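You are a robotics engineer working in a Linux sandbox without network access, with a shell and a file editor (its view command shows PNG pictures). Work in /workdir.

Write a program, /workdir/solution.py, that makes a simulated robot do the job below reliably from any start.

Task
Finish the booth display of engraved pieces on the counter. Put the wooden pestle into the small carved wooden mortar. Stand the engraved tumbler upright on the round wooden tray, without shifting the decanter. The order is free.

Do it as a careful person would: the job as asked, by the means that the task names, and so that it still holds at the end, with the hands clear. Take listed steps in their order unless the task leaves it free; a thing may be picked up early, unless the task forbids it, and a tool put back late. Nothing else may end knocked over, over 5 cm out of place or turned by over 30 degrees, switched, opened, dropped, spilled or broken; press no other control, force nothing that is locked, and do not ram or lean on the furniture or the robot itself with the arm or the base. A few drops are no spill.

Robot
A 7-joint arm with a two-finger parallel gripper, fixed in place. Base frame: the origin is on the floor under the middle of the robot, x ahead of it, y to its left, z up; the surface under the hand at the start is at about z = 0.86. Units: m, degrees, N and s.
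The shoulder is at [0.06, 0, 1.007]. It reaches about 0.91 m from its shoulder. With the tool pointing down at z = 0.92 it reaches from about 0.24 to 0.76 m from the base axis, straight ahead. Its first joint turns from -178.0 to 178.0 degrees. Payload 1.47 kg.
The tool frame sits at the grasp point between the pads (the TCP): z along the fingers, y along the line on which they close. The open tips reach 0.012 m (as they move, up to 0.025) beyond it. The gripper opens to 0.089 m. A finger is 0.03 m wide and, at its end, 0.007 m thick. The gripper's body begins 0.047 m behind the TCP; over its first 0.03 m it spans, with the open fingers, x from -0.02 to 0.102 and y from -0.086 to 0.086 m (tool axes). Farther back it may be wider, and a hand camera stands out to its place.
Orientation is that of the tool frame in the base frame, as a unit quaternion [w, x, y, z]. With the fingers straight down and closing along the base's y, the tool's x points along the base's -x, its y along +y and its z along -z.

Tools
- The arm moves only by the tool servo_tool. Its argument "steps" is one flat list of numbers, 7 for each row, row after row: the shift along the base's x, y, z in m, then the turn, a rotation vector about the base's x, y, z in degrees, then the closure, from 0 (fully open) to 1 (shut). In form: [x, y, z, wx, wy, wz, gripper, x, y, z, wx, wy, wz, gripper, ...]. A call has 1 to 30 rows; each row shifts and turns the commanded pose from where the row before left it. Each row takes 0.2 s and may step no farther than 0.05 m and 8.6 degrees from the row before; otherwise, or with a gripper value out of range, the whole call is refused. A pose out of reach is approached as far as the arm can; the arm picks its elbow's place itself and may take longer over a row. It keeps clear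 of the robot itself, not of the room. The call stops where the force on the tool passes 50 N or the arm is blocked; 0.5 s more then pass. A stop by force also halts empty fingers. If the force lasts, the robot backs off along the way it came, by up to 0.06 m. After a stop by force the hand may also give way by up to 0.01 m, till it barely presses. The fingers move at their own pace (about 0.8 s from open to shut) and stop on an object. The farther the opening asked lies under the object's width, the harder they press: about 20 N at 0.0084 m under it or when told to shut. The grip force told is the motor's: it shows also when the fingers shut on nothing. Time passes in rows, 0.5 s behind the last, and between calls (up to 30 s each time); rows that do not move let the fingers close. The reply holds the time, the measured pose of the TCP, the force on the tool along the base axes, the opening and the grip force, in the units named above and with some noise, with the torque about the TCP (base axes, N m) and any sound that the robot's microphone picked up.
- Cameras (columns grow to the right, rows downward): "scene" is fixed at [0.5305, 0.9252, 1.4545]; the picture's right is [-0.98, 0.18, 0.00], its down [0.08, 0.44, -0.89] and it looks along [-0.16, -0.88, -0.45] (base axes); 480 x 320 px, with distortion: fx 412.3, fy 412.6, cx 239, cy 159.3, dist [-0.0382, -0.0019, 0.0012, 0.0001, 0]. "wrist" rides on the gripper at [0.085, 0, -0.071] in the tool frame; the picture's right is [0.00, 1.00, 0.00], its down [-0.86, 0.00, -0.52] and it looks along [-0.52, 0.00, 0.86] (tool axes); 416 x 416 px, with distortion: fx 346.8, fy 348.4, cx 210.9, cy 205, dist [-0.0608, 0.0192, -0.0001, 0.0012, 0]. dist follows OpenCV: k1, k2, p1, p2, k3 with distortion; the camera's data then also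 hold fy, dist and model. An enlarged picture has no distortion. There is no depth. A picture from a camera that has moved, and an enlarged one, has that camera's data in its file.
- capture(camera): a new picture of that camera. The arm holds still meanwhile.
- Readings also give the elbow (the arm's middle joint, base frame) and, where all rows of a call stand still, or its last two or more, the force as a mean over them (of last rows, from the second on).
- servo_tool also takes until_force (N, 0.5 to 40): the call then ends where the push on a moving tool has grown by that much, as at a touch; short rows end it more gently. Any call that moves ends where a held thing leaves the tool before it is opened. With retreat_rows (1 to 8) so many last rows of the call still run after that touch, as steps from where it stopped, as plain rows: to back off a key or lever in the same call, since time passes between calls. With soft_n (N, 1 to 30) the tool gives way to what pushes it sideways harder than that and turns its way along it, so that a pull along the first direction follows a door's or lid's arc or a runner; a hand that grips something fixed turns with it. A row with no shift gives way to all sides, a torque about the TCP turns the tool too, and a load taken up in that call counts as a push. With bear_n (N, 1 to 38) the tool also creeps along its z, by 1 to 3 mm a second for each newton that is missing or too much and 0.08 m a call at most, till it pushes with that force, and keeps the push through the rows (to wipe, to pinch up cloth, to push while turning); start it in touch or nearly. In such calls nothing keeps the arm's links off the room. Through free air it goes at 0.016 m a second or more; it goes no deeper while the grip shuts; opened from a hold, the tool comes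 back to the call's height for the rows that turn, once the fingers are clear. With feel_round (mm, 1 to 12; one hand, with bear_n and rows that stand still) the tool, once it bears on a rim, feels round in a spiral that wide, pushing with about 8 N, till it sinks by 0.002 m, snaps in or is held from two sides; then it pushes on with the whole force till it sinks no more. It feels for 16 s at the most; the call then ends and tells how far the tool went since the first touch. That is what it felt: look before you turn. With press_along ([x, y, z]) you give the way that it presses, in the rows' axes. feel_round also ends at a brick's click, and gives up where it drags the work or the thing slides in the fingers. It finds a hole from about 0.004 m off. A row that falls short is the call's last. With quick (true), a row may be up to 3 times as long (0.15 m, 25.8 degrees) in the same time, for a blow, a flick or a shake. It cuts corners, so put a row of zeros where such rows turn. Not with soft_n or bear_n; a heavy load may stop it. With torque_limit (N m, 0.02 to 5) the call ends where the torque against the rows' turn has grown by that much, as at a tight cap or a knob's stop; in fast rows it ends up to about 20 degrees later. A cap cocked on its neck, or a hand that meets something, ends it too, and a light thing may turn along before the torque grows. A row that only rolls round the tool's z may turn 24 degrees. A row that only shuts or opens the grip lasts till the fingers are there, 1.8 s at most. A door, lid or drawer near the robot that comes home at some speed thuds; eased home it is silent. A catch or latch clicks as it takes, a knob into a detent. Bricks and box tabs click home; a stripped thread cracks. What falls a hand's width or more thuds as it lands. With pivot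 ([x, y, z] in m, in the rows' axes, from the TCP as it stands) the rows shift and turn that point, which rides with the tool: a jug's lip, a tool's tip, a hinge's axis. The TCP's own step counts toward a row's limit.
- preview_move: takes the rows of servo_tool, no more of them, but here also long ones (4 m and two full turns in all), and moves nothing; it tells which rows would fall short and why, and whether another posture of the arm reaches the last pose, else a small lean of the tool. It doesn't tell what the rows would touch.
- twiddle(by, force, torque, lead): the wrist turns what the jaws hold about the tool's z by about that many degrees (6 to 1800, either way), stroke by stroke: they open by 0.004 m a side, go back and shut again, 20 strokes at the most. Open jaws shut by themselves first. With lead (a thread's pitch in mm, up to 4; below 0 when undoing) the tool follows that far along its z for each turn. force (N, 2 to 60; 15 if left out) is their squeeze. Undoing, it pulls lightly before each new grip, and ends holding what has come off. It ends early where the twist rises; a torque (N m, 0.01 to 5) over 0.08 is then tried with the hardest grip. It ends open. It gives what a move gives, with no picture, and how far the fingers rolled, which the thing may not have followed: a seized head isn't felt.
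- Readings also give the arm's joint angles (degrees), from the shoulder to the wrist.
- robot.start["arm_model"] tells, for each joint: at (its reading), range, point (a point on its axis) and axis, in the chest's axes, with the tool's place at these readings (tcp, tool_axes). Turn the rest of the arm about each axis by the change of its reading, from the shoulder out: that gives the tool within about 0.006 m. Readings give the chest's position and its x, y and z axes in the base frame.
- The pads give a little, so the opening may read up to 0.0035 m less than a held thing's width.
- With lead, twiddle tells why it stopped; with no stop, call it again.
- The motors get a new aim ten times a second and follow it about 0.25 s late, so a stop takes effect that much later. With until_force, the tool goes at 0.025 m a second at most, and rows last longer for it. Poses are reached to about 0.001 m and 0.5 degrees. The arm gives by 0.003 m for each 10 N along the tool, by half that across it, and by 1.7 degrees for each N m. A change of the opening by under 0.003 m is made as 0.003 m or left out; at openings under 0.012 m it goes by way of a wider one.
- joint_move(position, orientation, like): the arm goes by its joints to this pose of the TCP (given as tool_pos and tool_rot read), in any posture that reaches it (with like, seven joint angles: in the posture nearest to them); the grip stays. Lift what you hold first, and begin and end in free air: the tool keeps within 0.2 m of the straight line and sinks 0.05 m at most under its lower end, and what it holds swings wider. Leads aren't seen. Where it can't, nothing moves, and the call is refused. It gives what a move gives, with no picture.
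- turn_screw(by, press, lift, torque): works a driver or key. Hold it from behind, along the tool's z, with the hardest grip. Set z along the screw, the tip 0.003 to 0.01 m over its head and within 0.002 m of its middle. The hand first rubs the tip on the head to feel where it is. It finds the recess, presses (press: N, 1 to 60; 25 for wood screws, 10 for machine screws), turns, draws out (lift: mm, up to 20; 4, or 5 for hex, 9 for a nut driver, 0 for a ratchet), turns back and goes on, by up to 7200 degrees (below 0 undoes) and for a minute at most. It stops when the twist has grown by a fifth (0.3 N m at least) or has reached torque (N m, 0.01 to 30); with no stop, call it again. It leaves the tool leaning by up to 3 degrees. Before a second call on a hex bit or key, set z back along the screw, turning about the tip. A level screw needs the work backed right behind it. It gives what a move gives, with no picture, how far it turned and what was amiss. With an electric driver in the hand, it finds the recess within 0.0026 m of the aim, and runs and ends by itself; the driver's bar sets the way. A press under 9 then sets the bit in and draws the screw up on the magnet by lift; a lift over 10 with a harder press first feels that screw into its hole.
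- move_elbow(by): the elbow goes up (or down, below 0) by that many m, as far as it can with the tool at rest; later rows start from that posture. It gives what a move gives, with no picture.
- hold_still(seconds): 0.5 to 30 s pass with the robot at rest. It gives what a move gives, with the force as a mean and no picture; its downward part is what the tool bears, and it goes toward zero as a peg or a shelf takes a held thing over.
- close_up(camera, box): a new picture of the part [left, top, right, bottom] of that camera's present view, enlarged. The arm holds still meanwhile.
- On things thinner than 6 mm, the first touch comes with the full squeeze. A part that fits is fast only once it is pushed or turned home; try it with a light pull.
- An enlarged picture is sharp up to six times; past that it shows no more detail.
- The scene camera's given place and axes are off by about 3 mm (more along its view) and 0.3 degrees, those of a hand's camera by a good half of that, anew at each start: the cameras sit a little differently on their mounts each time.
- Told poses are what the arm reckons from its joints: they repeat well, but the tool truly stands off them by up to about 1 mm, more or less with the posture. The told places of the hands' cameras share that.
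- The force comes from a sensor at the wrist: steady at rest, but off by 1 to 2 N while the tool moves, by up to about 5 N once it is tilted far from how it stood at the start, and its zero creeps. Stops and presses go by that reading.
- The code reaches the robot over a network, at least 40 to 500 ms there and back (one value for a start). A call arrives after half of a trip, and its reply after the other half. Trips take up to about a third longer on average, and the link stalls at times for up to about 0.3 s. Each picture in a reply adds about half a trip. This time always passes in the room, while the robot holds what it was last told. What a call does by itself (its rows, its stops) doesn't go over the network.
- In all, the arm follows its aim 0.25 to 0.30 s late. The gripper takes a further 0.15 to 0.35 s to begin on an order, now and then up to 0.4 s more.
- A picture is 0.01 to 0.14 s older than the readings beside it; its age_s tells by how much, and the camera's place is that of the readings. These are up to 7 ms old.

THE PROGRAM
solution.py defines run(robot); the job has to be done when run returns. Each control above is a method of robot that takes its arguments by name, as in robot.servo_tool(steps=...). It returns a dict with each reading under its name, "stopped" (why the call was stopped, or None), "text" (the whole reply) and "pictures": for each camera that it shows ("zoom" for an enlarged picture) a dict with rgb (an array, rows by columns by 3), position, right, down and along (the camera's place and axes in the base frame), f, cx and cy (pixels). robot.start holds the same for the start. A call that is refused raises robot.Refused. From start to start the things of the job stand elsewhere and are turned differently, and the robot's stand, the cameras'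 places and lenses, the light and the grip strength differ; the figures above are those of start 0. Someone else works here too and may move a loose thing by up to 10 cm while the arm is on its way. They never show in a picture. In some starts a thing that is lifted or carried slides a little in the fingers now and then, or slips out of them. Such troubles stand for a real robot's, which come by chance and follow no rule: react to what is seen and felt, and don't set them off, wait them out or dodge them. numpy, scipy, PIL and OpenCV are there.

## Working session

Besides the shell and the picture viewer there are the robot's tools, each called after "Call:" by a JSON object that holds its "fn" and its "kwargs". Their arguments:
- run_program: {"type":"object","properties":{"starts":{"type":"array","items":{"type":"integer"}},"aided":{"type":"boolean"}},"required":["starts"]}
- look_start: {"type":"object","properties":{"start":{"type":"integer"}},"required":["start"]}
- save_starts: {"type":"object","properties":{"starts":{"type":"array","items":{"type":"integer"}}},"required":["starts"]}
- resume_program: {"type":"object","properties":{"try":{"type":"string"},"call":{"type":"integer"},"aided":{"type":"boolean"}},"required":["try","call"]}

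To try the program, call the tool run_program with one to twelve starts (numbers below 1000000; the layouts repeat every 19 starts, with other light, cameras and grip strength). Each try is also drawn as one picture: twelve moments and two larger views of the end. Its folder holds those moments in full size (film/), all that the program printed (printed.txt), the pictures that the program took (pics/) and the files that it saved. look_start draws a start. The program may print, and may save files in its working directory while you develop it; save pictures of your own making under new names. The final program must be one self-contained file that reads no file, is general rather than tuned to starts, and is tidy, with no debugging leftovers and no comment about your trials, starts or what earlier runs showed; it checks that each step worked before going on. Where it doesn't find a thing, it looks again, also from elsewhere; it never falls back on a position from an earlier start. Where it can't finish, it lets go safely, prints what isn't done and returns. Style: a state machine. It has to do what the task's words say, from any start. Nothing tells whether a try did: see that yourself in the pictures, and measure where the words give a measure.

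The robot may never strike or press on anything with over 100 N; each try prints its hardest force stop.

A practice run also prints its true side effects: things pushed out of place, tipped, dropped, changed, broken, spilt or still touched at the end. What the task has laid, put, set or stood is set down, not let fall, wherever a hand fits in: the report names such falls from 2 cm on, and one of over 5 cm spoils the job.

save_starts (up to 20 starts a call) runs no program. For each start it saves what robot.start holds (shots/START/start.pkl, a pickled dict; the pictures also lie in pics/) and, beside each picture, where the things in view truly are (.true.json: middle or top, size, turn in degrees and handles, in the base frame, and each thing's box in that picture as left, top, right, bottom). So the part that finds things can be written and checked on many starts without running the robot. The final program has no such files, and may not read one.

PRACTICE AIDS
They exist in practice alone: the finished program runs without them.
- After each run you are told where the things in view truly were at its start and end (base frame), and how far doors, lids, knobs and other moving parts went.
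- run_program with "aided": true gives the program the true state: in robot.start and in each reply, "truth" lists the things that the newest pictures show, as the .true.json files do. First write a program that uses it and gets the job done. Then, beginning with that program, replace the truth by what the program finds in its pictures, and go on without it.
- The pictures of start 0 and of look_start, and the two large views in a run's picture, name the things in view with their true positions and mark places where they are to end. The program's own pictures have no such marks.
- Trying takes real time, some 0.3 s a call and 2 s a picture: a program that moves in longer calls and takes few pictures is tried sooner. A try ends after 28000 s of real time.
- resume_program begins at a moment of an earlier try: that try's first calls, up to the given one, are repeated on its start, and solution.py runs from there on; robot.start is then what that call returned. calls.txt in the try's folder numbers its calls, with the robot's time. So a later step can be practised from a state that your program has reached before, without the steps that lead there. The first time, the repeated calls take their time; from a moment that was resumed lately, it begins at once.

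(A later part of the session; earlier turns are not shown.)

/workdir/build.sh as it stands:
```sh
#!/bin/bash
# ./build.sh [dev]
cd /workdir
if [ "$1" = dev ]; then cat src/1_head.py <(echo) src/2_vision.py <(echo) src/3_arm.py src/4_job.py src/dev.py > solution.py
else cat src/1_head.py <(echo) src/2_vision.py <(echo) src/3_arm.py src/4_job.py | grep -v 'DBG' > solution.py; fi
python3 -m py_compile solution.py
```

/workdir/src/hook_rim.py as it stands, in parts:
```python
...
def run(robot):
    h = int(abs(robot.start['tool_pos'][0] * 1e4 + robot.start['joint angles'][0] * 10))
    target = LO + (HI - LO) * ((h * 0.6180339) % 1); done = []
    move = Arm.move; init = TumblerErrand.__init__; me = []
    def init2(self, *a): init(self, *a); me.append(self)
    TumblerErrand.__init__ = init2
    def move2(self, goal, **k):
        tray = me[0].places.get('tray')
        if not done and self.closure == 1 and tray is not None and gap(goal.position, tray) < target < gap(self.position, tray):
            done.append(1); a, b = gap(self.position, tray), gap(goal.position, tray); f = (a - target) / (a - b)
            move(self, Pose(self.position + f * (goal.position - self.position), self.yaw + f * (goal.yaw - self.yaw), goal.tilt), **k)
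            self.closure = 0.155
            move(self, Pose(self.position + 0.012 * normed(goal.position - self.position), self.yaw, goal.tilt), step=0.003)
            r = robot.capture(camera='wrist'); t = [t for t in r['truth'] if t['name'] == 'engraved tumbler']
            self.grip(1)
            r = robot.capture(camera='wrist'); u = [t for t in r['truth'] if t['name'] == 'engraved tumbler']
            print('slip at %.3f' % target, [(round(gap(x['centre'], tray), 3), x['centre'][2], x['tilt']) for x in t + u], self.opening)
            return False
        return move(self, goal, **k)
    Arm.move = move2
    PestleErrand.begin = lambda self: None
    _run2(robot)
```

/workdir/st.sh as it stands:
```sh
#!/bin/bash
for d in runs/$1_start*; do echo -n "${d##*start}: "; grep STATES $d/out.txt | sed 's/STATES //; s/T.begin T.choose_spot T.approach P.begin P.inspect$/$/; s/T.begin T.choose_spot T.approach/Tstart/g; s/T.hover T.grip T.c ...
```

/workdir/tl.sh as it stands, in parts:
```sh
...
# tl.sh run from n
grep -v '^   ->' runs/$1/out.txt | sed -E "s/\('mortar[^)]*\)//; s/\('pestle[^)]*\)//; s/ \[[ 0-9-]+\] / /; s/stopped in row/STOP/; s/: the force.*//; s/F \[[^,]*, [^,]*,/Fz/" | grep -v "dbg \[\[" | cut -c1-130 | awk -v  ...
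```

Call:
{"fn": "run_program", "kwargs": {"starts": [19,21,22,25,29,30,32,34,36,37], "aided": true}}

```text
start 19: the program ran to its end; ended at 91 s after 61 calls; force stops 0; side effects: none; picture: runs/012_start19/film.png
truly, at the start (base frame, m): wooden pestle middle [0.289, 0.27, 0.872], turned -90.0 degrees; wooden mortar middle [0.673, 0.22, 0.912], turned -41.0 degrees; engraved tumbler middle [0.317, 0.1, 0.909], turned 73.0 degrees; wooden tray top [0.745, -0.097, 0.872], turned -90.0 degrees; wooden coaster middle [0.52, -0.13, 0.862], turned -87.0 degrees; glass tile middle [0.525, -0.275, 0.862], turned -92.0 degrees; slate coaster middle [0.518, 0.01, 0.862], turned -92.0 degrees
truly, at the end (base frame, m): wooden pestle middle [0.289, 0.27, 0.872], turned -90.0 degrees; wooden mortar middle [0.673, 0.22, 0.912], turned -41.0 degrees; engraved tumbler middle [0.68, -0.084, 0.921], turned -33.0 degrees; wooden tray top [0.745, -0.097, 0.872], turned -90.0 degrees; slate coaster middle [0.518, 0.01, 0.862], turned -92.0 degrees; wooden coaster middle [0.52, -0.13, 0.862], turned -87.0 degrees; glass stopper middle [0.828, -0.104, 1.087], turned -110.0 degrees; glass tile middle [0.525, -0.275, 0.862], turned -92.0 degrees; star stencil middle [0.535, 0.18, 0.86], turned -87.0 degrees; wooden tray middle [0.745, -0.097, 0.871], turned -138.0 degrees; glass decanter middle [0.828, -0.104, 0.974], turned -110.0 degrees
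truly, parts that move: second string upper planter turns from 0 (shut) to 12 (open) degrees: 0 at the start, 0 to 0 on the way, 0 at the end; red turn button turns from 0 (shut) to 90 (open) degrees: -0 at the start, -0 to -0 on the way, -0 at the end; first string lower planter turns from 0 (shut) to 12 (open) degrees: 0 at the start, 0 to 0 on the way, 0 at the end; second string lower planter turns from 0 (shut) to 12 (open) degrees: 0 at the start, 0 to 0 on the way, 0 at the end
slip at 0.178 [(0.169, 0.932, 0), (0.167, 0.931, 0)] 0.0717
Done: standing the tumbler on the tray.
Done: putting the pestle into the mortar.

start 21: the program ran to its end; ended at 95 s after 78 calls; force stops 0; side effects: none; picture: runs/012_start21/film.png
truly, at the start (base frame, m): wooden pestle middle [0.289, 0.22, 0.872], turned -90.0 degrees; wooden mortar middle [0.681, 0.14, 0.912], turned 172.0 degrees; engraved tumbler middle [0.335, -0.2, 0.909], turned 15.0 degrees; wooden tray top [0.745, -0.147, 0.872], turned -90.0 degrees; star stencil middle [0.535, 0.13, 0.86], turned -87.0 degrees; heart stencil middle [0.53, 0.265, 0.86], turned -94.0 degrees
truly, at the end (base frame, m): wooden pestle middle [0.289, 0.22, 0.872], turned -90.0 degrees; wooden mortar middle [0.681, 0.14, 0.912], turned 172.0 degrees; engraved tumbler middle [0.678, -0.14, 0.921], turned -48.0 degrees; wooden tray top [0.745, -0.147, 0.872], turned -90.0 degrees; slate coaster middle [0.518, -0.04, 0.862], turned -92.0 degrees; wooden coaster middle [0.52, -0.18, 0.862], turned -87.0 degrees; glass stopper middle [0.828, -0.154, 1.087], turned -110.0 degrees; star stencil middle [0.535, 0.13, 0.86], turned -87.0 degrees; glass tile middle [0.525, -0.325, 0.862], turned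 -92.0 degrees; wooden tray middle [0.745, -0.147, 0.871], turned -138.0 degrees; glass decanter middle [0.828, -0.154, 0.974], turned -110.0 degrees
truly, parts that move: first string upper planter turns from 0 (shut) to 12 (open) degrees: -0 at the start, -0 to -0 on the way, -0 at the end; red turn button turns from 0 (shut) to 90 (open) degrees: -0 at the start, -0 to -0 on the way, -0 at the end; first string lowest planter turns from 0 (shut) to 12 (open) degrees: 0 at the start, 0 to 0 on the way, 0 at the end; first string lower planter turns from 0 (shut) to 12 (open) degrees: 0 at the start, 0 to 0 on the way, 0 at the end; second string lower planter turns from 0 (shut) to 12 (open) degrees: 0 at the start, 0 to 0 on the way, 0 at the end
slip at 0.190 [(0.181, 0.931, 0), (0.18, 0.931, 1)] 0.0733
Done: standing the tumbler on the tray.
Done: putting the pestle into the mortar.

start 22: the program ran to its end; ended at 98 s after 71 calls; force stops 0; side effects: none; picture: runs/012_start22/film.png
truly, at the start (base frame, m): wooden pestle middle [0.389, 0.22, 0.872], turned -90.0 degrees; wooden mortar middle [0.81, 0.278, 0.912], turned -90.0 degrees; engraved tumbler middle [0.403, -0.104, 0.909], turned 19.0 degrees; wooden tray top [0.845, -0.147, 0.872], turned -90.0 degrees; wooden coaster middle [0.62, -0.18, 0.862], turned -87.0 degrees
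truly, at the end (base frame, m): wooden pestle middle [0.389, 0.22, 0.872], turned -90.0 degrees; wooden mortar middle [0.81, 0.278, 0.912], turned -90.0 degrees; engraved tumbler middle [0.794, -0.141, 0.921], turned -63.0 degrees; wooden tray top [0.845, -0.147, 0.872], turned -90.0 degrees; slate coaster middle [0.618, -0.04, 0.862], turned -92.0 degrees; wooden coaster middle [0.62, -0.18, 0.862], turned -87.0 degrees; star stencil middle [0.635, 0.13, 0.86], turned -87.0 degrees; glass tile middle [0.625, -0.325, 0.862], turned -92.0 degrees
truly, parts that move: first string upper planter turns from 0 (shut) to 12 (open) degrees: -0 at the start, -0 to -0 on the way, -0 at the end; red turn button turns from 0 (shut) to 90 (open) degrees: -0 at the start, -0 to -0 on the way, -0 at the end; first string lowest planter turns from 0 (shut) to 12 (open) degrees: 0 at the start, 0 to 0 on the way, 0 at the end; first string lower planter turns from 0 (shut) to 12 (open) degrees: 0 at the start, 0 to 0 on the way, 0 at the end; second string lower planter turns from 0 (shut) to 12 (open) degrees: 0 at the start, 0 to 0 on the way, 0 at the end
slip at 0.201 [(0.192, 0.931, 1), (0.19, 0.931, 1)] 0.0715
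Done: standing the tumbler on the tray.
Done: putting the pestle into the mortar.

start 25: the program ran to its end; ended at 74 s after 60 calls; force stops 0; side effects: none; picture: runs/012_start25/film.png
truly, at the start (base frame, m): wooden pestle middle [0.049, 0.431, 0.872], turned -45.0 degrees; wooden mortar middle [0.351, 0.688, 0.912], turned -132.0 degrees; engraved tumbler middle [0.3, 0.229, 0.909], turned 86.0 degrees; wooden tray top [0.631, 0.494, 0.872], turned -45.0 degrees
truly, at the end (base frame, m): wooden pestle middle [0.049, 0.431, 0.872], turned -45.0 degrees; wooden mortar middle [0.351, 0.688, 0.912], turned -132.0 degrees; engraved tumbler middle [0.58, 0.463, 0.921], turned -10.0 degrees; wooden tray top [0.631, 0.494, 0.872], turned -45.0 degrees; wooden coaster middle [0.495, 0.311, 0.862], turned -42.0 degrees; slate coaster middle [0.395, 0.409, 0.862], turned -47.0 degrees; glass tile middle [0.601, 0.212, 0.862], turned -47.0 degrees; glass stopper middle [0.694, 0.548, 1.087], turned -65.0 degrees; star stencil middle [0.286, 0.541, 0.86], turned -42.0 degrees
truly, parts that move: red turn button turns from 0 (shut) to 90 (open) degrees: -0 at the start, -0 to -0 on the way, -0 at the end; first string upper planter turns from 0 (shut) to 12 (open) degrees: -0 at the start, -0 to -0 on the way, -0 at the end; first string lower planter turns from 0 (shut) to 12 (open) degrees: 0 at the start, 0 to 0 on the way, 0 at the end; first string lowest planter turns from 0 (shut) to 12 (open) degrees: 0 at the start, 0 to 0 on the way, 0 at the end; second string lower planter turns from 0 (shut) to 12 (open) degrees: 0 at the start, 0 to 0 on the way, 0 at the end
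slip at 0.189 [(0.179, 0.931, 0), (0.177, 0.931, 0)] 0.0733
Done: standing the tumbler on the tray.
Done: putting the pestle into the mortar.

start 29: the program ran to its end; ended at 115 s after 80 calls; force stops 0; side effects: none; picture: runs/012_start29/film.png
truly, at the start (base frame, m): wooden pestle middle [0.289, 0.27, 0.872], turned -90.0 degrees; wooden mortar middle [0.71, 0.328, 0.912], turned -90.0 degrees; engraved tumbler middle [0.355, 0.134, 0.909], turned -58.0 degrees; wooden tray top [0.745, -0.097, 0.872], turned -90.0 degrees
truly, at the end (base frame, m): wooden pestle middle [0.289, 0.27, 0.872], turned -90.0 degrees; wooden mortar middle [0.71, 0.328, 0.912], turned -90.0 degrees; engraved tumbler middle [0.692, -0.091, 0.921], turned -163.0 degrees; wooden tray top [0.745, -0.097, 0.872], turned -90.0 degrees; slate coaster middle [0.518, 0.01, 0.862], turned -92.0 degrees; wooden coaster middle [0.52, -0.13, 0.862], turned -87.0 degrees; glass stopper middle [0.828, -0.104, 1.087], turned -110.0 degrees; glass tile middle [0.525, -0.275, 0.862], turned -92.0 degrees; star stencil middle [0.535, 0.18, 0.86], turned -87.0 degrees; wooden tray middle [0.745, -0.097, 0.871], turned -138.0 degrees; glass decanter middle [0.828, -0.104, 0.974], turned -110.0 degrees
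truly, parts that move: first string upper planter turns from 0 (shut) to 12 (open) degrees: -0 at the start, -0 to -0 on the way, -0 at the end; red turn button turns from 0 (shut) to 90 (open) degrees: -0 at the start, -0 to -0 on the way, -0 at the end; left counter cupboard door turns from 0 (shut) to 108 (open) degrees: 0 at the start, 0 to 0 on the way, 0 at the end; first string lowest planter turns from 0 (shut) to 12 (open) degrees: 0 at the start, 0 to 0 on the way, 0 at the end; first string lower planter turns from 0 (shut) to 12 (open) degrees: 0 at the start, 0 to 0 on the way, 0 at the end; second string lower planter turns from 0 (shut) to 12 (open) degrees: 0 at the start, 0 to 0 on the way, 0 at the end
slip at 0.200 [(0.19, 0.931, 1), (0.188, 0.931, 1)] 0.0718
Done: standing the tumbler on the tray.
Done: putting the pestle into the mortar.

start 30: the program ran to its end; ended at 120 s after 78 calls; force stops 0; side effects: none; picture: runs/012_start30/film.png
truly, at the start (base frame, m): wooden pestle middle [0.013, 0.466, 0.872], turned -45.0 degrees; wooden mortar middle [0.266, 0.709, 0.912], turned 155.0 degrees; engraved tumbler middle [0.189, 0.393, 0.909], turned -121.0 degrees; wooden tray top [0.595, 0.529, 0.872], turned -45.0 degrees; slate coaster middle [0.359, 0.444, 0.862], turned -47.0 degrees; wooden coaster middle [0.459, 0.347, 0.862], turned -42.0 degrees; star stencil middle [0.251, 0.576, 0.86], turned -42.0 degrees
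truly, at the end (base frame, m): wooden pestle middle [0.013, 0.466, 0.872], turned -45.0 degrees; wooden mortar middle [0.266, 0.709, 0.912], turned 155.0 degrees; engraved tumbler middle [0.549, 0.507, 0.921], turned 146.0 degrees; wooden tray top [0.595, 0.529, 0.872], turned -45.0 degrees; wooden coaster middle [0.459, 0.347, 0.862], turned -42.0 degrees; slate coaster middle [0.359, 0.444, 0.862], turned -47.0 degrees; glass tile middle [0.566, 0.248, 0.862], turned -47.0 degrees; glass stopper middle [0.659, 0.583, 1.087], turned -65.0 degrees; star stencil middle [0.251, 0.576, 0.86], turned -42.0 degrees
truly, parts that move: red turn button turns from 0 (shut) to 90 (open) degrees: -0 at the start, -0 to -0 on the way, -0 at the end; first string upper planter turns from 0 (shut) to 12 (open) degrees: -0 at the start, -0 to -0 on the way, -0 at the end; first string lower planter turns from 0 (shut) to 12 (open) degrees: 0 at the start, 0 to 0 on the way, 0 at the end; second string lowest planter turns from 0 (shut) to 12 (open) degrees: 0 at the start, 0 to 0 on the way, 0 at the end; second string lower planter turns from 0 (shut) to 12 (open) degrees: 0 at the start, 0 to 0 on the way, 0 at the end; second string upper planter turns from 0 (shut) to 12 (open) degrees: 0 at the start, 0 to 0 on the way, 0 at the end
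slip at 0.203 [(0.201, 0.916, 9), (0.2, 0.916, 10)] 0.0744
Done: standing the tumbler on the tray.
Done: putting the pestle into the mortar.

start 32: the program ran to its end; ended at 107 s after 77 calls; force stops 0; side effects: none; picture: runs/012_start32/film.png
truly, at the start (base frame, m): wooden pestle middle [0.084, 0.466, 0.872], turned -45.0 degrees; wooden mortar middle [0.394, 0.713, 0.912], turned -153.0 degrees; engraved tumbler middle [0.257, 0.268, 0.909], turned 79.0 degrees; wooden tray top [0.666, 0.529, 0.872], turned -45.0 degrees; slate coaster middle [0.43, 0.444, 0.862], turned -47.0 degrees; wooden coaster middle [0.53, 0.346, 0.862], turned -42.0 degrees
truly, at the end (base frame, m): wooden pestle middle [0.084, 0.466, 0.872], turned -45.0 degrees; wooden mortar middle [0.394, 0.713, 0.912], turned -153.0 degrees; engraved tumbler middle [0.628, 0.495, 0.921], turned -9.0 degrees; wooden tray top [0.666, 0.529, 0.872], turned -45.0 degrees; wooden coaster middle [0.53, 0.346, 0.862], turned -42.0 degrees; slate coaster middle [0.43, 0.444, 0.862], turned -47.0 degrees; glass tile middle [0.636, 0.247, 0.862], turned -47.0 degrees
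truly, parts that move: first string upper planter turns from 0 (shut) to 12 (open) degrees: -0 at the start, -0 to -0 on the way, -0 at the end; red turn button turns from 0 (shut) to 90 (open) degrees: -0 at the start, -0 to -0 on the way, -0 at the end; first string lowest planter turns from 0 (shut) to 12 (open) degrees: 0 at the start, 0 to 0 on the way, 0 at the end; first string lower planter turns from 0 (shut) to 12 (open) degrees: 0 at the start, 0 to 0 on the way, 0 at the end; second string lower planter turns from 0 (shut) to 12 (open) degrees: 0 at the start, 0 to 0 on the way, 0 at the end
slip at 0.202 [(0.193, 0.931, 1), (0.191, 0.931, 1)] 0.0716
Done: standing the tumbler on the tray.
Done: putting the pestle into the mortar.

start 34: the program ran to its end; ended at 82 s after 69 calls; force stops 0; side effects: none; picture: runs/012_start34/film.png
truly, at the start (base frame, m): wooden pestle middle [0.049, 0.431, 0.872], turned -45.0 degrees; wooden mortar middle [0.306, 0.694, 0.912], turned 49.0 degrees; engraved tumbler middle [0.431, 0.156, 0.909], turned -53.0 degrees; wooden tray top [0.631, 0.494, 0.872], turned -45.0 degrees
truly, at the end (base frame, m): wooden pestle middle [0.049, 0.431, 0.872], turned -45.0 degrees; wooden mortar middle [0.306, 0.694, 0.912], turned 49.0 degrees; engraved tumbler middle [0.596, 0.456, 0.921], turned -114.0 degrees; wooden tray top [0.631, 0.494, 0.872], turned -45.0 degrees; wooden coaster middle [0.495, 0.311, 0.862], turned -42.0 degrees; slate coaster middle [0.394, 0.409, 0.862], turned -47.0 degrees; glass tile middle [0.601, 0.212, 0.862], turned -47.0 degrees; glass stopper middle [0.694, 0.548, 1.087], turned -65.0 degrees; star stencil middle [0.286, 0.541, 0.86], turned -42.0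 degrees
truly, parts that move: red turn button turns from 0 (shut) to 90 (open) degrees: -0 at the start, -0 to -0 on the way, -0 at the end; first string upper planter turns from 0 (shut) to 12 (open) degrees: -0 at the start, -0 to -0 on the way, -0 at the end; first string lowest planter turns from 0 (shut) to 12 (open) degrees: 0 at the start, 0 to 0 on the way, 0 at the end; first string lower planter turns from 0 (shut) to 12 (open) degrees: 0 at the start, 0 to 0 on the way, 0 at the end; second string lowest planter turns from 0 (shut) to 12 (open) degrees: 0 at the start, 0 to 0 on the way, 0 at the end; second string lower planter turns from 0 (shut) to 12 (open) degrees: 0 at the start, 0 to 0 on the way, 0 at the end
slip at 0.184 [(0.176, 0.931, 0), (0.174, 0.931, 0)] 0.073
Done: standing the tumbler on the tray.
Done: putting the pestle into the mortar.

start 36: the program ran to its end; ended at 135 s after 87 calls; force stops 0; side effects: none; picture: runs/012_start36/film.png
truly, at the start (base frame, m): wooden pestle middle [0.049, 0.431, 0.872], turned -45.0 degrees; wooden mortar middle [0.3, 0.685, 0.912], turned -46.0 degrees; engraved tumbler middle [0.124, 0.361, 0.909], turned 176.0 degrees; wooden tray top [0.631, 0.494, 0.872], turned -45.0 degrees; star stencil middle [0.286, 0.541, 0.86], turned -42.0 degrees; slate coaster middle [0.394, 0.409, 0.862], turned -47.0 degrees; heart stencil middle [0.187, 0.633, 0.86], turned -49.0 degrees
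truly, at the end (base frame, m): wooden pestle middle [0.049, 0.431, 0.872], turned -45.0 degrees; wooden mortar middle [0.3, 0.685, 0.912], turned -46.0 degrees; engraved tumbler middle [0.586, 0.469, 0.921], turned 63.0 degrees; wooden tray top [0.631, 0.494, 0.872], turned -45.0 degrees; wooden coaster middle [0.495, 0.311, 0.862], turned -42.0 degrees; slate coaster middle [0.394, 0.409, 0.862], turned -47.0 degrees; glass tile middle [0.601, 0.212, 0.862], turned -47.0 degrees; glass stopper middle [0.694, 0.548, 1.087], turned -65.0 degrees; star stencil middle [0.286, 0.541, 0.86], turned -42.0 degrees
truly, parts that move: red turn button turns from 0 (shut) to 90 (open) degrees: -0 at the start, -0 to -0 on the way, -0 at the end; first string upper planter turns from 0 (shut) to 12 (open) degrees: -0 at the start, -0 to -0 on the way, -0 at the end; first string lower planter turns from 0 (shut) to 12 (open) degrees: 0 at the start, 0 to 0 on the way, 0 at the end; first string lowest planter turns from 0 (shut) to 12 (open) degrees: 0 at the start, 0 to 0 on the way, 0 at the end; second string lower planter turns from 0 (shut) to 12 (open) degrees: 0 at the start, 0 to 0 on the way, 0 at the end
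slip at 0.202 [(0.199, 0.914, 10), (0.198, 0.914, 11)] 0.0741
Done: standing the tumbler on the tray.
Done: putting the pestle into the mortar.

start 37: the program ran to its end; ended at 96 s after 73 calls; force stops 0; side effects: none; picture: runs/012_start37/film.png
truly, at the start (base frame, m): wooden pestle middle [0.289, 0.27, 0.872], turned -90.0 degrees; wooden mortar middle [0.64, 0.284, 0.912], turned 153.0 degrees; engraved tumbler middle [0.346, 0.172, 0.909], turned -24.0 degrees; wooden tray top [0.745, -0.097, 0.872], turned -90.0 degrees; wooden coaster middle [0.52, -0.13, 0.862], turned -87.0 degrees; glass tile middle [0.525, -0.275, 0.862], turned -92.0 degrees; red turn button middle [0.563, -0.385, 0.894], turned to -0.0 degrees (shut 0.0, open 90.0); slate coaster middle [0.518, 0.01, 0.862], turned -92.0 degrees; glass stopper middle [0.828, -0.103, 1.087], turned -110.0 degrees
truly, at the end (base frame, m): wooden pestle middle [0.289, 0.27, 0.872], turned -90.0 degrees; wooden mortar middle [0.64, 0.284, 0.912], turned 153.0 degrees; engraved tumbler middle [0.692, -0.087, 0.921], turned -125.0 degrees; wooden tray top [0.745, -0.097, 0.872], turned -90.0 degrees; slate coaster middle [0.518, 0.01, 0.862], turned -92.0 degrees; wooden coaster middle [0.52, -0.13, 0.862], turned -87.0 degrees; glass stopper middle [0.828, -0.103, 1.087], turned -110.0 degrees; glass tile middle [0.525, -0.275, 0.862], turned -92.0 degrees; star stencil middle [0.535, 0.18, 0.86], turned -87.0 degrees; wooden tray middle [0.745, -0.097, 0.871], turned -138.0 degrees; glass decanter middle [0.828, -0.103, 0.974], turned -110.0 degrees
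truly, parts that move: red turn button turns from 0 (shut) to 90 (open) degrees: -0 at the start, -0 to -0 on the way, -0 at the end; first string upper planter turns from 0 (shut) to 12 (open) degrees: -0 at the start, -0 to -0 on the way, -0 at the end; first string lowest planter turns from 0 (shut) to 12 (open) degrees: 0 at the start, 0 to 0 on the way, 0 at the end; first string lower planter turns from 0 (shut) to 12 (open) degrees: 0 at the start, 0 to 0 on the way, 0 at the end; second string lowest planter turns from 0 (shut) to 12 (open) degrees: 0 at the start, 0 to 0 on the way, 0 at the end; second string lower planter turns from 0 (shut) to 12 (open) degrees: 0 at the start, 0 to 0 on the way, 0 at the end
slip at 0.202 [(0.191, 0.931, 1), (0.19, 0.931, 1)] 0.0731
Done: standing the tumbler on the tray.
Done: putting the pestle into the mortar.
```

```bash
cd /workdir && ./st.sh 012; awk '/T.carry/{f=1} f{print}' runs/012_start36/out.txt | grep -v '^   ->' | sed -E "s/\('mortar[^)]*\)//; s/\('pestle[^)]*\)//; s/stopped in row/STOP/; s/: the force.*//" | cut -c1-150 | sed -n 14,100p
```

```text
19: Tstart TRIP P.begin Tstart P.begin
21: Tstart T.hover T.approach TRIP TRIP P.begin Tstart P.begin
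22: Tstart TRIP TRIP P.begin Tstart P.begin
25: Tstart TRIP P.begin Tstart P.begin
29: Tstart T.hover T.approach TRIP TRIP P.begin Tstart P.begin
30: Tstart T.hover T.approach TRIP TRIP P.begin Tstart P.begin
32: Tstart T.hover T.approach TRIP TRIP P.begin Tstart P.begin
34: Tstart TRIP TRIP P.begin Tstart P.begin
36: Tstart TRIP TRIP TRIP P.begin Tstart P.begin
37: Tstart TRIP TRIP P.begin Tstart P.begin
    look 13   ('tumbler', [0.123, 0.361, 0.909], 175.0, 0)
T.grip
    49.1 [0.1231, 0.3616, 0.9338] 139 35 F [-0.2, 0.3, -0.6] w 0.0889 0.2 [  44  -25   18  151   52   57 -109] 
    look 14   ('tumbler', [0.123, 0.361, 0.909], 175.0, 0)
      dbg [[0.93, 0.92, 0.78, 0.68, 0.57]]
    52.3 [0.123, 0.3615, 0.9342] 139 35 F [-0.2, 0.2, -0.4] w 0.0736 28.0 [  44  -25   18  151   52   57 -109] 
    look 15   ('tumbler', [0.123, 0.361, 0.909], 175.0, 0)
      dbg [[0.91, 0.92, 0.66, 0.65, 0.51]]
T.carry
    55.2 [0.1236, 0.3619, 0.9696] 138 35 F [-0.3, 0.3, -3.6] w 0.0736 27.8 [  43  -28   17  148   49   63 -104] 
    look 16   ('tumbler', [0.123, 0.361, 0.944], 174.0, 0)
      dbg [[0.91, 0.92, 0.69, 0.5, 0.51]]
    58.7 [0.1727, 0.3732, 0.9699] 127 35 F [-0.5, 0.2, -3.6] w 0.0736 28.1 [ 40 -25  17 146  50  57 -99] 
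    look 17   ('tumbler', [0.173, 0.373, 0.944], 163.0, 0)
      dbg [[0.88, 0.92, 0.62, 0.61, 0.47]]
    62.3 [0.2212, 0.3845, 0.952] 115 35 F [-0.4, 0.5, -3.1] w 0.0736 28.3 [ 37 -20  17 146  52  48 -95] 
    look 18   ('tumbler', [0.221, 0.384, 0.927], 151.0, 0)
      dbg [[0.88, 0.92, 0.6, 0.55, 0.56]]
    65.8 [0.2694, 0.3953, 0.9521] 106 35 F [-0.4, 0.3, -3.4] w 0.0736 27.4 [ 35 -15  17 143  53  41 -91] 
    look 19   ('tumbler', [0.269, 0.395, 0.927], 141.0, 0)
      dbg [[0.88, 0.93, 0.69, 0.55, 0.52]]
    69.3 [0.3183, 0.4061, 0.9528] 106 35 F [-0.4, 0.3, -3.4] w 0.0736 28.0 [ 32  -7  15 134  48  44 -92] 
    look 20   ('tumbler', [0.318, 0.406, 0.928], 142.0, 0)
      dbg [[0.88, 0.9, 0.68, 0.59, 0.54]]
    72.9 [0.3674, 0.4171, 0.9522] 107 35 F [-0.3, 0.4, -3.3] w 0.0736 27.7 [ 30   1  14 126  46  45 -94] 
    look 21   ('tumbler', [0.367, 0.417, 0.927], 143.0, 0)
      dbg [[0.89, 0.9, 0.69, 0.52, 0.49]]
    76.5 [0.416, 0.4283, 0.9683] 107 35 F [0.0, 0.3, -3.5] w 0.0728 26.2 [ 29   8  12 114  40  51 -91] 
    look 22   ('tumbler', [0.416, 0.428, 0.941], 139.0, 1)
      dbg [[0.89, 0.9, 0.58, 0.54, 0.43]]
    79.0 [0.4406, 0.435, 0.9688] 108 35 F [-0.2, 0.4, -3.4] w 0.0728 26.8 [ 28  13  12 109  39  52 -92] 
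    80.9 [0.4517, 0.437, 0.9688] 108 35 F [-1.7, 0.0, 0.6] w 0.0759 1.5 [ 28  15  11 106  38  54 -92] 
    83.4 [0.4516, 0.4367, 0.9696] 108 35 F [-3.8, -1.3, 2.1] w 0.0741 27.6 [ 28  15  11 105  38  54 -91] 
    look 23   ('tumbler', [0.443, 0.438, 0.914], 140.0, 11)
      dbg [[0.5, 0.52, 0.45, 0.79, 0.87]]
    86.3 [0.4518, 0.4373, 0.9977] 108 35 F [-0.1, 0.4, -3.5] w 0.0736 27.4 [ 28  13  11 104  37  56 -89] 
    look 24   ('tumbler', [0.444, 0.439, 0.942], 140.0, 10)
      dbg [[0.47, 0.0, 0.63, 0.86, 0.87]]
    89.9 [0.5017, 0.4477, 0.9992] 110 35 F [-0.1, 0.2, -3.2] w 0.0736 27.4 [ 26  23  11  89  34  62 -88] 
    look 25   ('tumbler', [0.493, 0.449, 0.944], 141.0, 11)
      dbg [[0.44, 0.4, 0.6, 0.89, 0.88]]
    95.6 [0.5492, 0.4595, 0.999] 50 35 F [-0.1, 0.1, -3.0] w 0.0736 26.7 [ 48  17  -5 104  12  24 -16] 
    look 26   ('tumbler', [0.546, 0.467, 0.943], 81.0, 10)
      dbg [[0.49, 0.56, 0.68, 0.87, 0.89]]
T.set_down
    99.2 [0.5494, 0.4603, 0.982] 50 35 F [-0.1, 0.1, -1.6] w 0.0736 26.5 [ 47  18  -4 106  14  22 -18] STOP 12
T.release
    101.3 [0.5492, 0.4607, 0.9824] 50 35 F [-0.9, 1.1, 0.8] w 0.0889 0.1 [ 47  18  -4 106  14  22 -18] 
    102.5 [0.5492, 0.4595, 1.0179] 50 35 F [0.1, 0.2, 0.2] w 0.0889 0.0 [ 47  16  -5 103  12  27 -16] 
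T.inspect
    look 27   ('tumbler', [0.539, 0.47, 0.921], 80.0, 0)
T.hover
    104.4 [0.5397, 0.4672, 1.0053] 60 35 F [-0.1, 0.3, 0.3] w 0.0889 0.0 [ 42  17   1 102  20  28 -32] 
    look 28   ('tumbler', [0.539, 0.47, 0.921], 80.0, 0)
    105.8 [0.5394, 0.4698, 1.0065] 59 35 F [0.0, 0.4, -0.2] w 0.0889 0.1 [ 42  17   1 102  19  28 -30] 
    look 29   ('tumbler', [0.539, 0.47, 0.921], 80.0, 0)
T.grip
    109.8 [0.5391, 0.4701, 0.945] 59 35 F [-0.2, 0.2, 0.2] w 0.0889 0.1 [ 40  22   4 106  23  20 -35] 
    look 30   ('tumbler', [0.539, 0.47, 0.921], 80.0, 0)
      dbg [[0.95, 0.93, 0.58, 0.42, 0.41]]
    112.9 [0.5393, 0.4699, 0.9452] 59 35 F [-0.1, 0.2, 0.3] w 0.0728 27.9 [ 40  22   4 106  23  20 -35] 
    look 31   ('tumbler', [0.539, 0.47, 0.921], 81.0, 0)
      dbg [[0.95, 0.93, 0.59, 0.42, 0.44]]
T.carry
    115.2 [0.5392, 0.4701, 0.9657] 59 35 F [0.1, 0.3, -3.0] w 0.0728 28.4 [ 41  20   3 105  21  22 -33] 
    look 32   ('tumbler', [0.539, 0.471, 0.941], 81.0, 0)
      dbg [[0.95, 0.93, 0.59, 0.37, 0.42]]
    118.7 [0.5861, 0.4679, 0.9661] 41 35 F [-0.2, 0.3, -2.8] w 0.0728 27.8 [ 51  26 -11  99  10  21  -6] 
    look 33   ('tumbler', [0.586, 0.468, 0.942], 63.0, 0)
      dbg [[0.93, 0.97, 0.59, 0.49, 0.3]]
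T.set_down
    122.8 [0.5862, 0.4682, 0.9453] 41 35 F [-0.1, -0.1, -1.0] w 0.0723 27.6 [ 51  27 -10 100  11  18  -7] STOP 14
T.release
    124.7 [0.5857, 0.4676, 0.9453] 41 35 F [-0.1, 0.1, 0.3] w 0.0889 0.2 [ 51  27 -10 100  11  18  -7] 
    126.4 [0.5859, 0.4679, 1.0179] 41 35 F [-0.3, 0.0, 0.4] w 0.0889 0.2 [ 52  22 -11  95   8  28  -5] 
T.inspect
    look 34   ('tumbler', [0.586, 0.469, 0.921], 63.0, 0)
P.begin
T.begin
T.choose_spot
    128.1 [0.5858, 0.4673, 1.0403] 41 35 F [0.0, 0.1, 0.5] w 0.0889 0.1 [ 52  21 -12  92   7  32  -4] 
    130.4 [0.4814, 0.366, 1.1995] 41 55 F [0.3, 0.3, 0.5] w 0.0889 0.0 [ 52 -18 -10 124  -8  19   6] 
    look 35   ('tumbler', [0.586, 0.469, 0.921], 63.0, 0)
      dbg [0.7, (0.97, 167.7)]
T.approach
    132.5 [0.5116, 0.4022, 1.1208] 42 50 F [0.0, 0.2, 0.2] w 0.0889 0.0 [ 53  -5 -11 122  -4  14   3] 
    look 36   ('tumbler', [0.586, 0.469, 0.921], 63.0, 0)
```

```bash
cd /workdir && sed -i 's|    target = LO + (HI - LO) \* ((h \* 0.6180339) % 1); done = \[\]|    u = (h * 0.6180339) % 1; LO, HI = RANGES[h % len(RANGES)]; target = LO + (HI - LO) * u; done = []|' src/hook_rim.py && sed -i 's/0.012 \* normed/0.02 * normed/' src/hook_rim.py && ./build.sh dev; (echo "RANGES=[(0.205,0.27),(0.21,0.24),(0.10,0.165)]"; cat src/hook_rim.py) >> solution.py; tail -22 solution.py | head -5
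```

```text
def run(robot):
    h = int(abs(robot.start['tool_pos'][0] * 1e4 + robot.start['joint angles'][0] * 10))
    u = (h * 0.6180339) % 1; LO, HI = RANGES[h % len(RANGES)]; target = LO + (HI - LO) * u; done = []
    move = Arm.move; init = TumblerErrand.__init__; me = []
    def init2(self, *a): init(self, *a); me.append(self)
```

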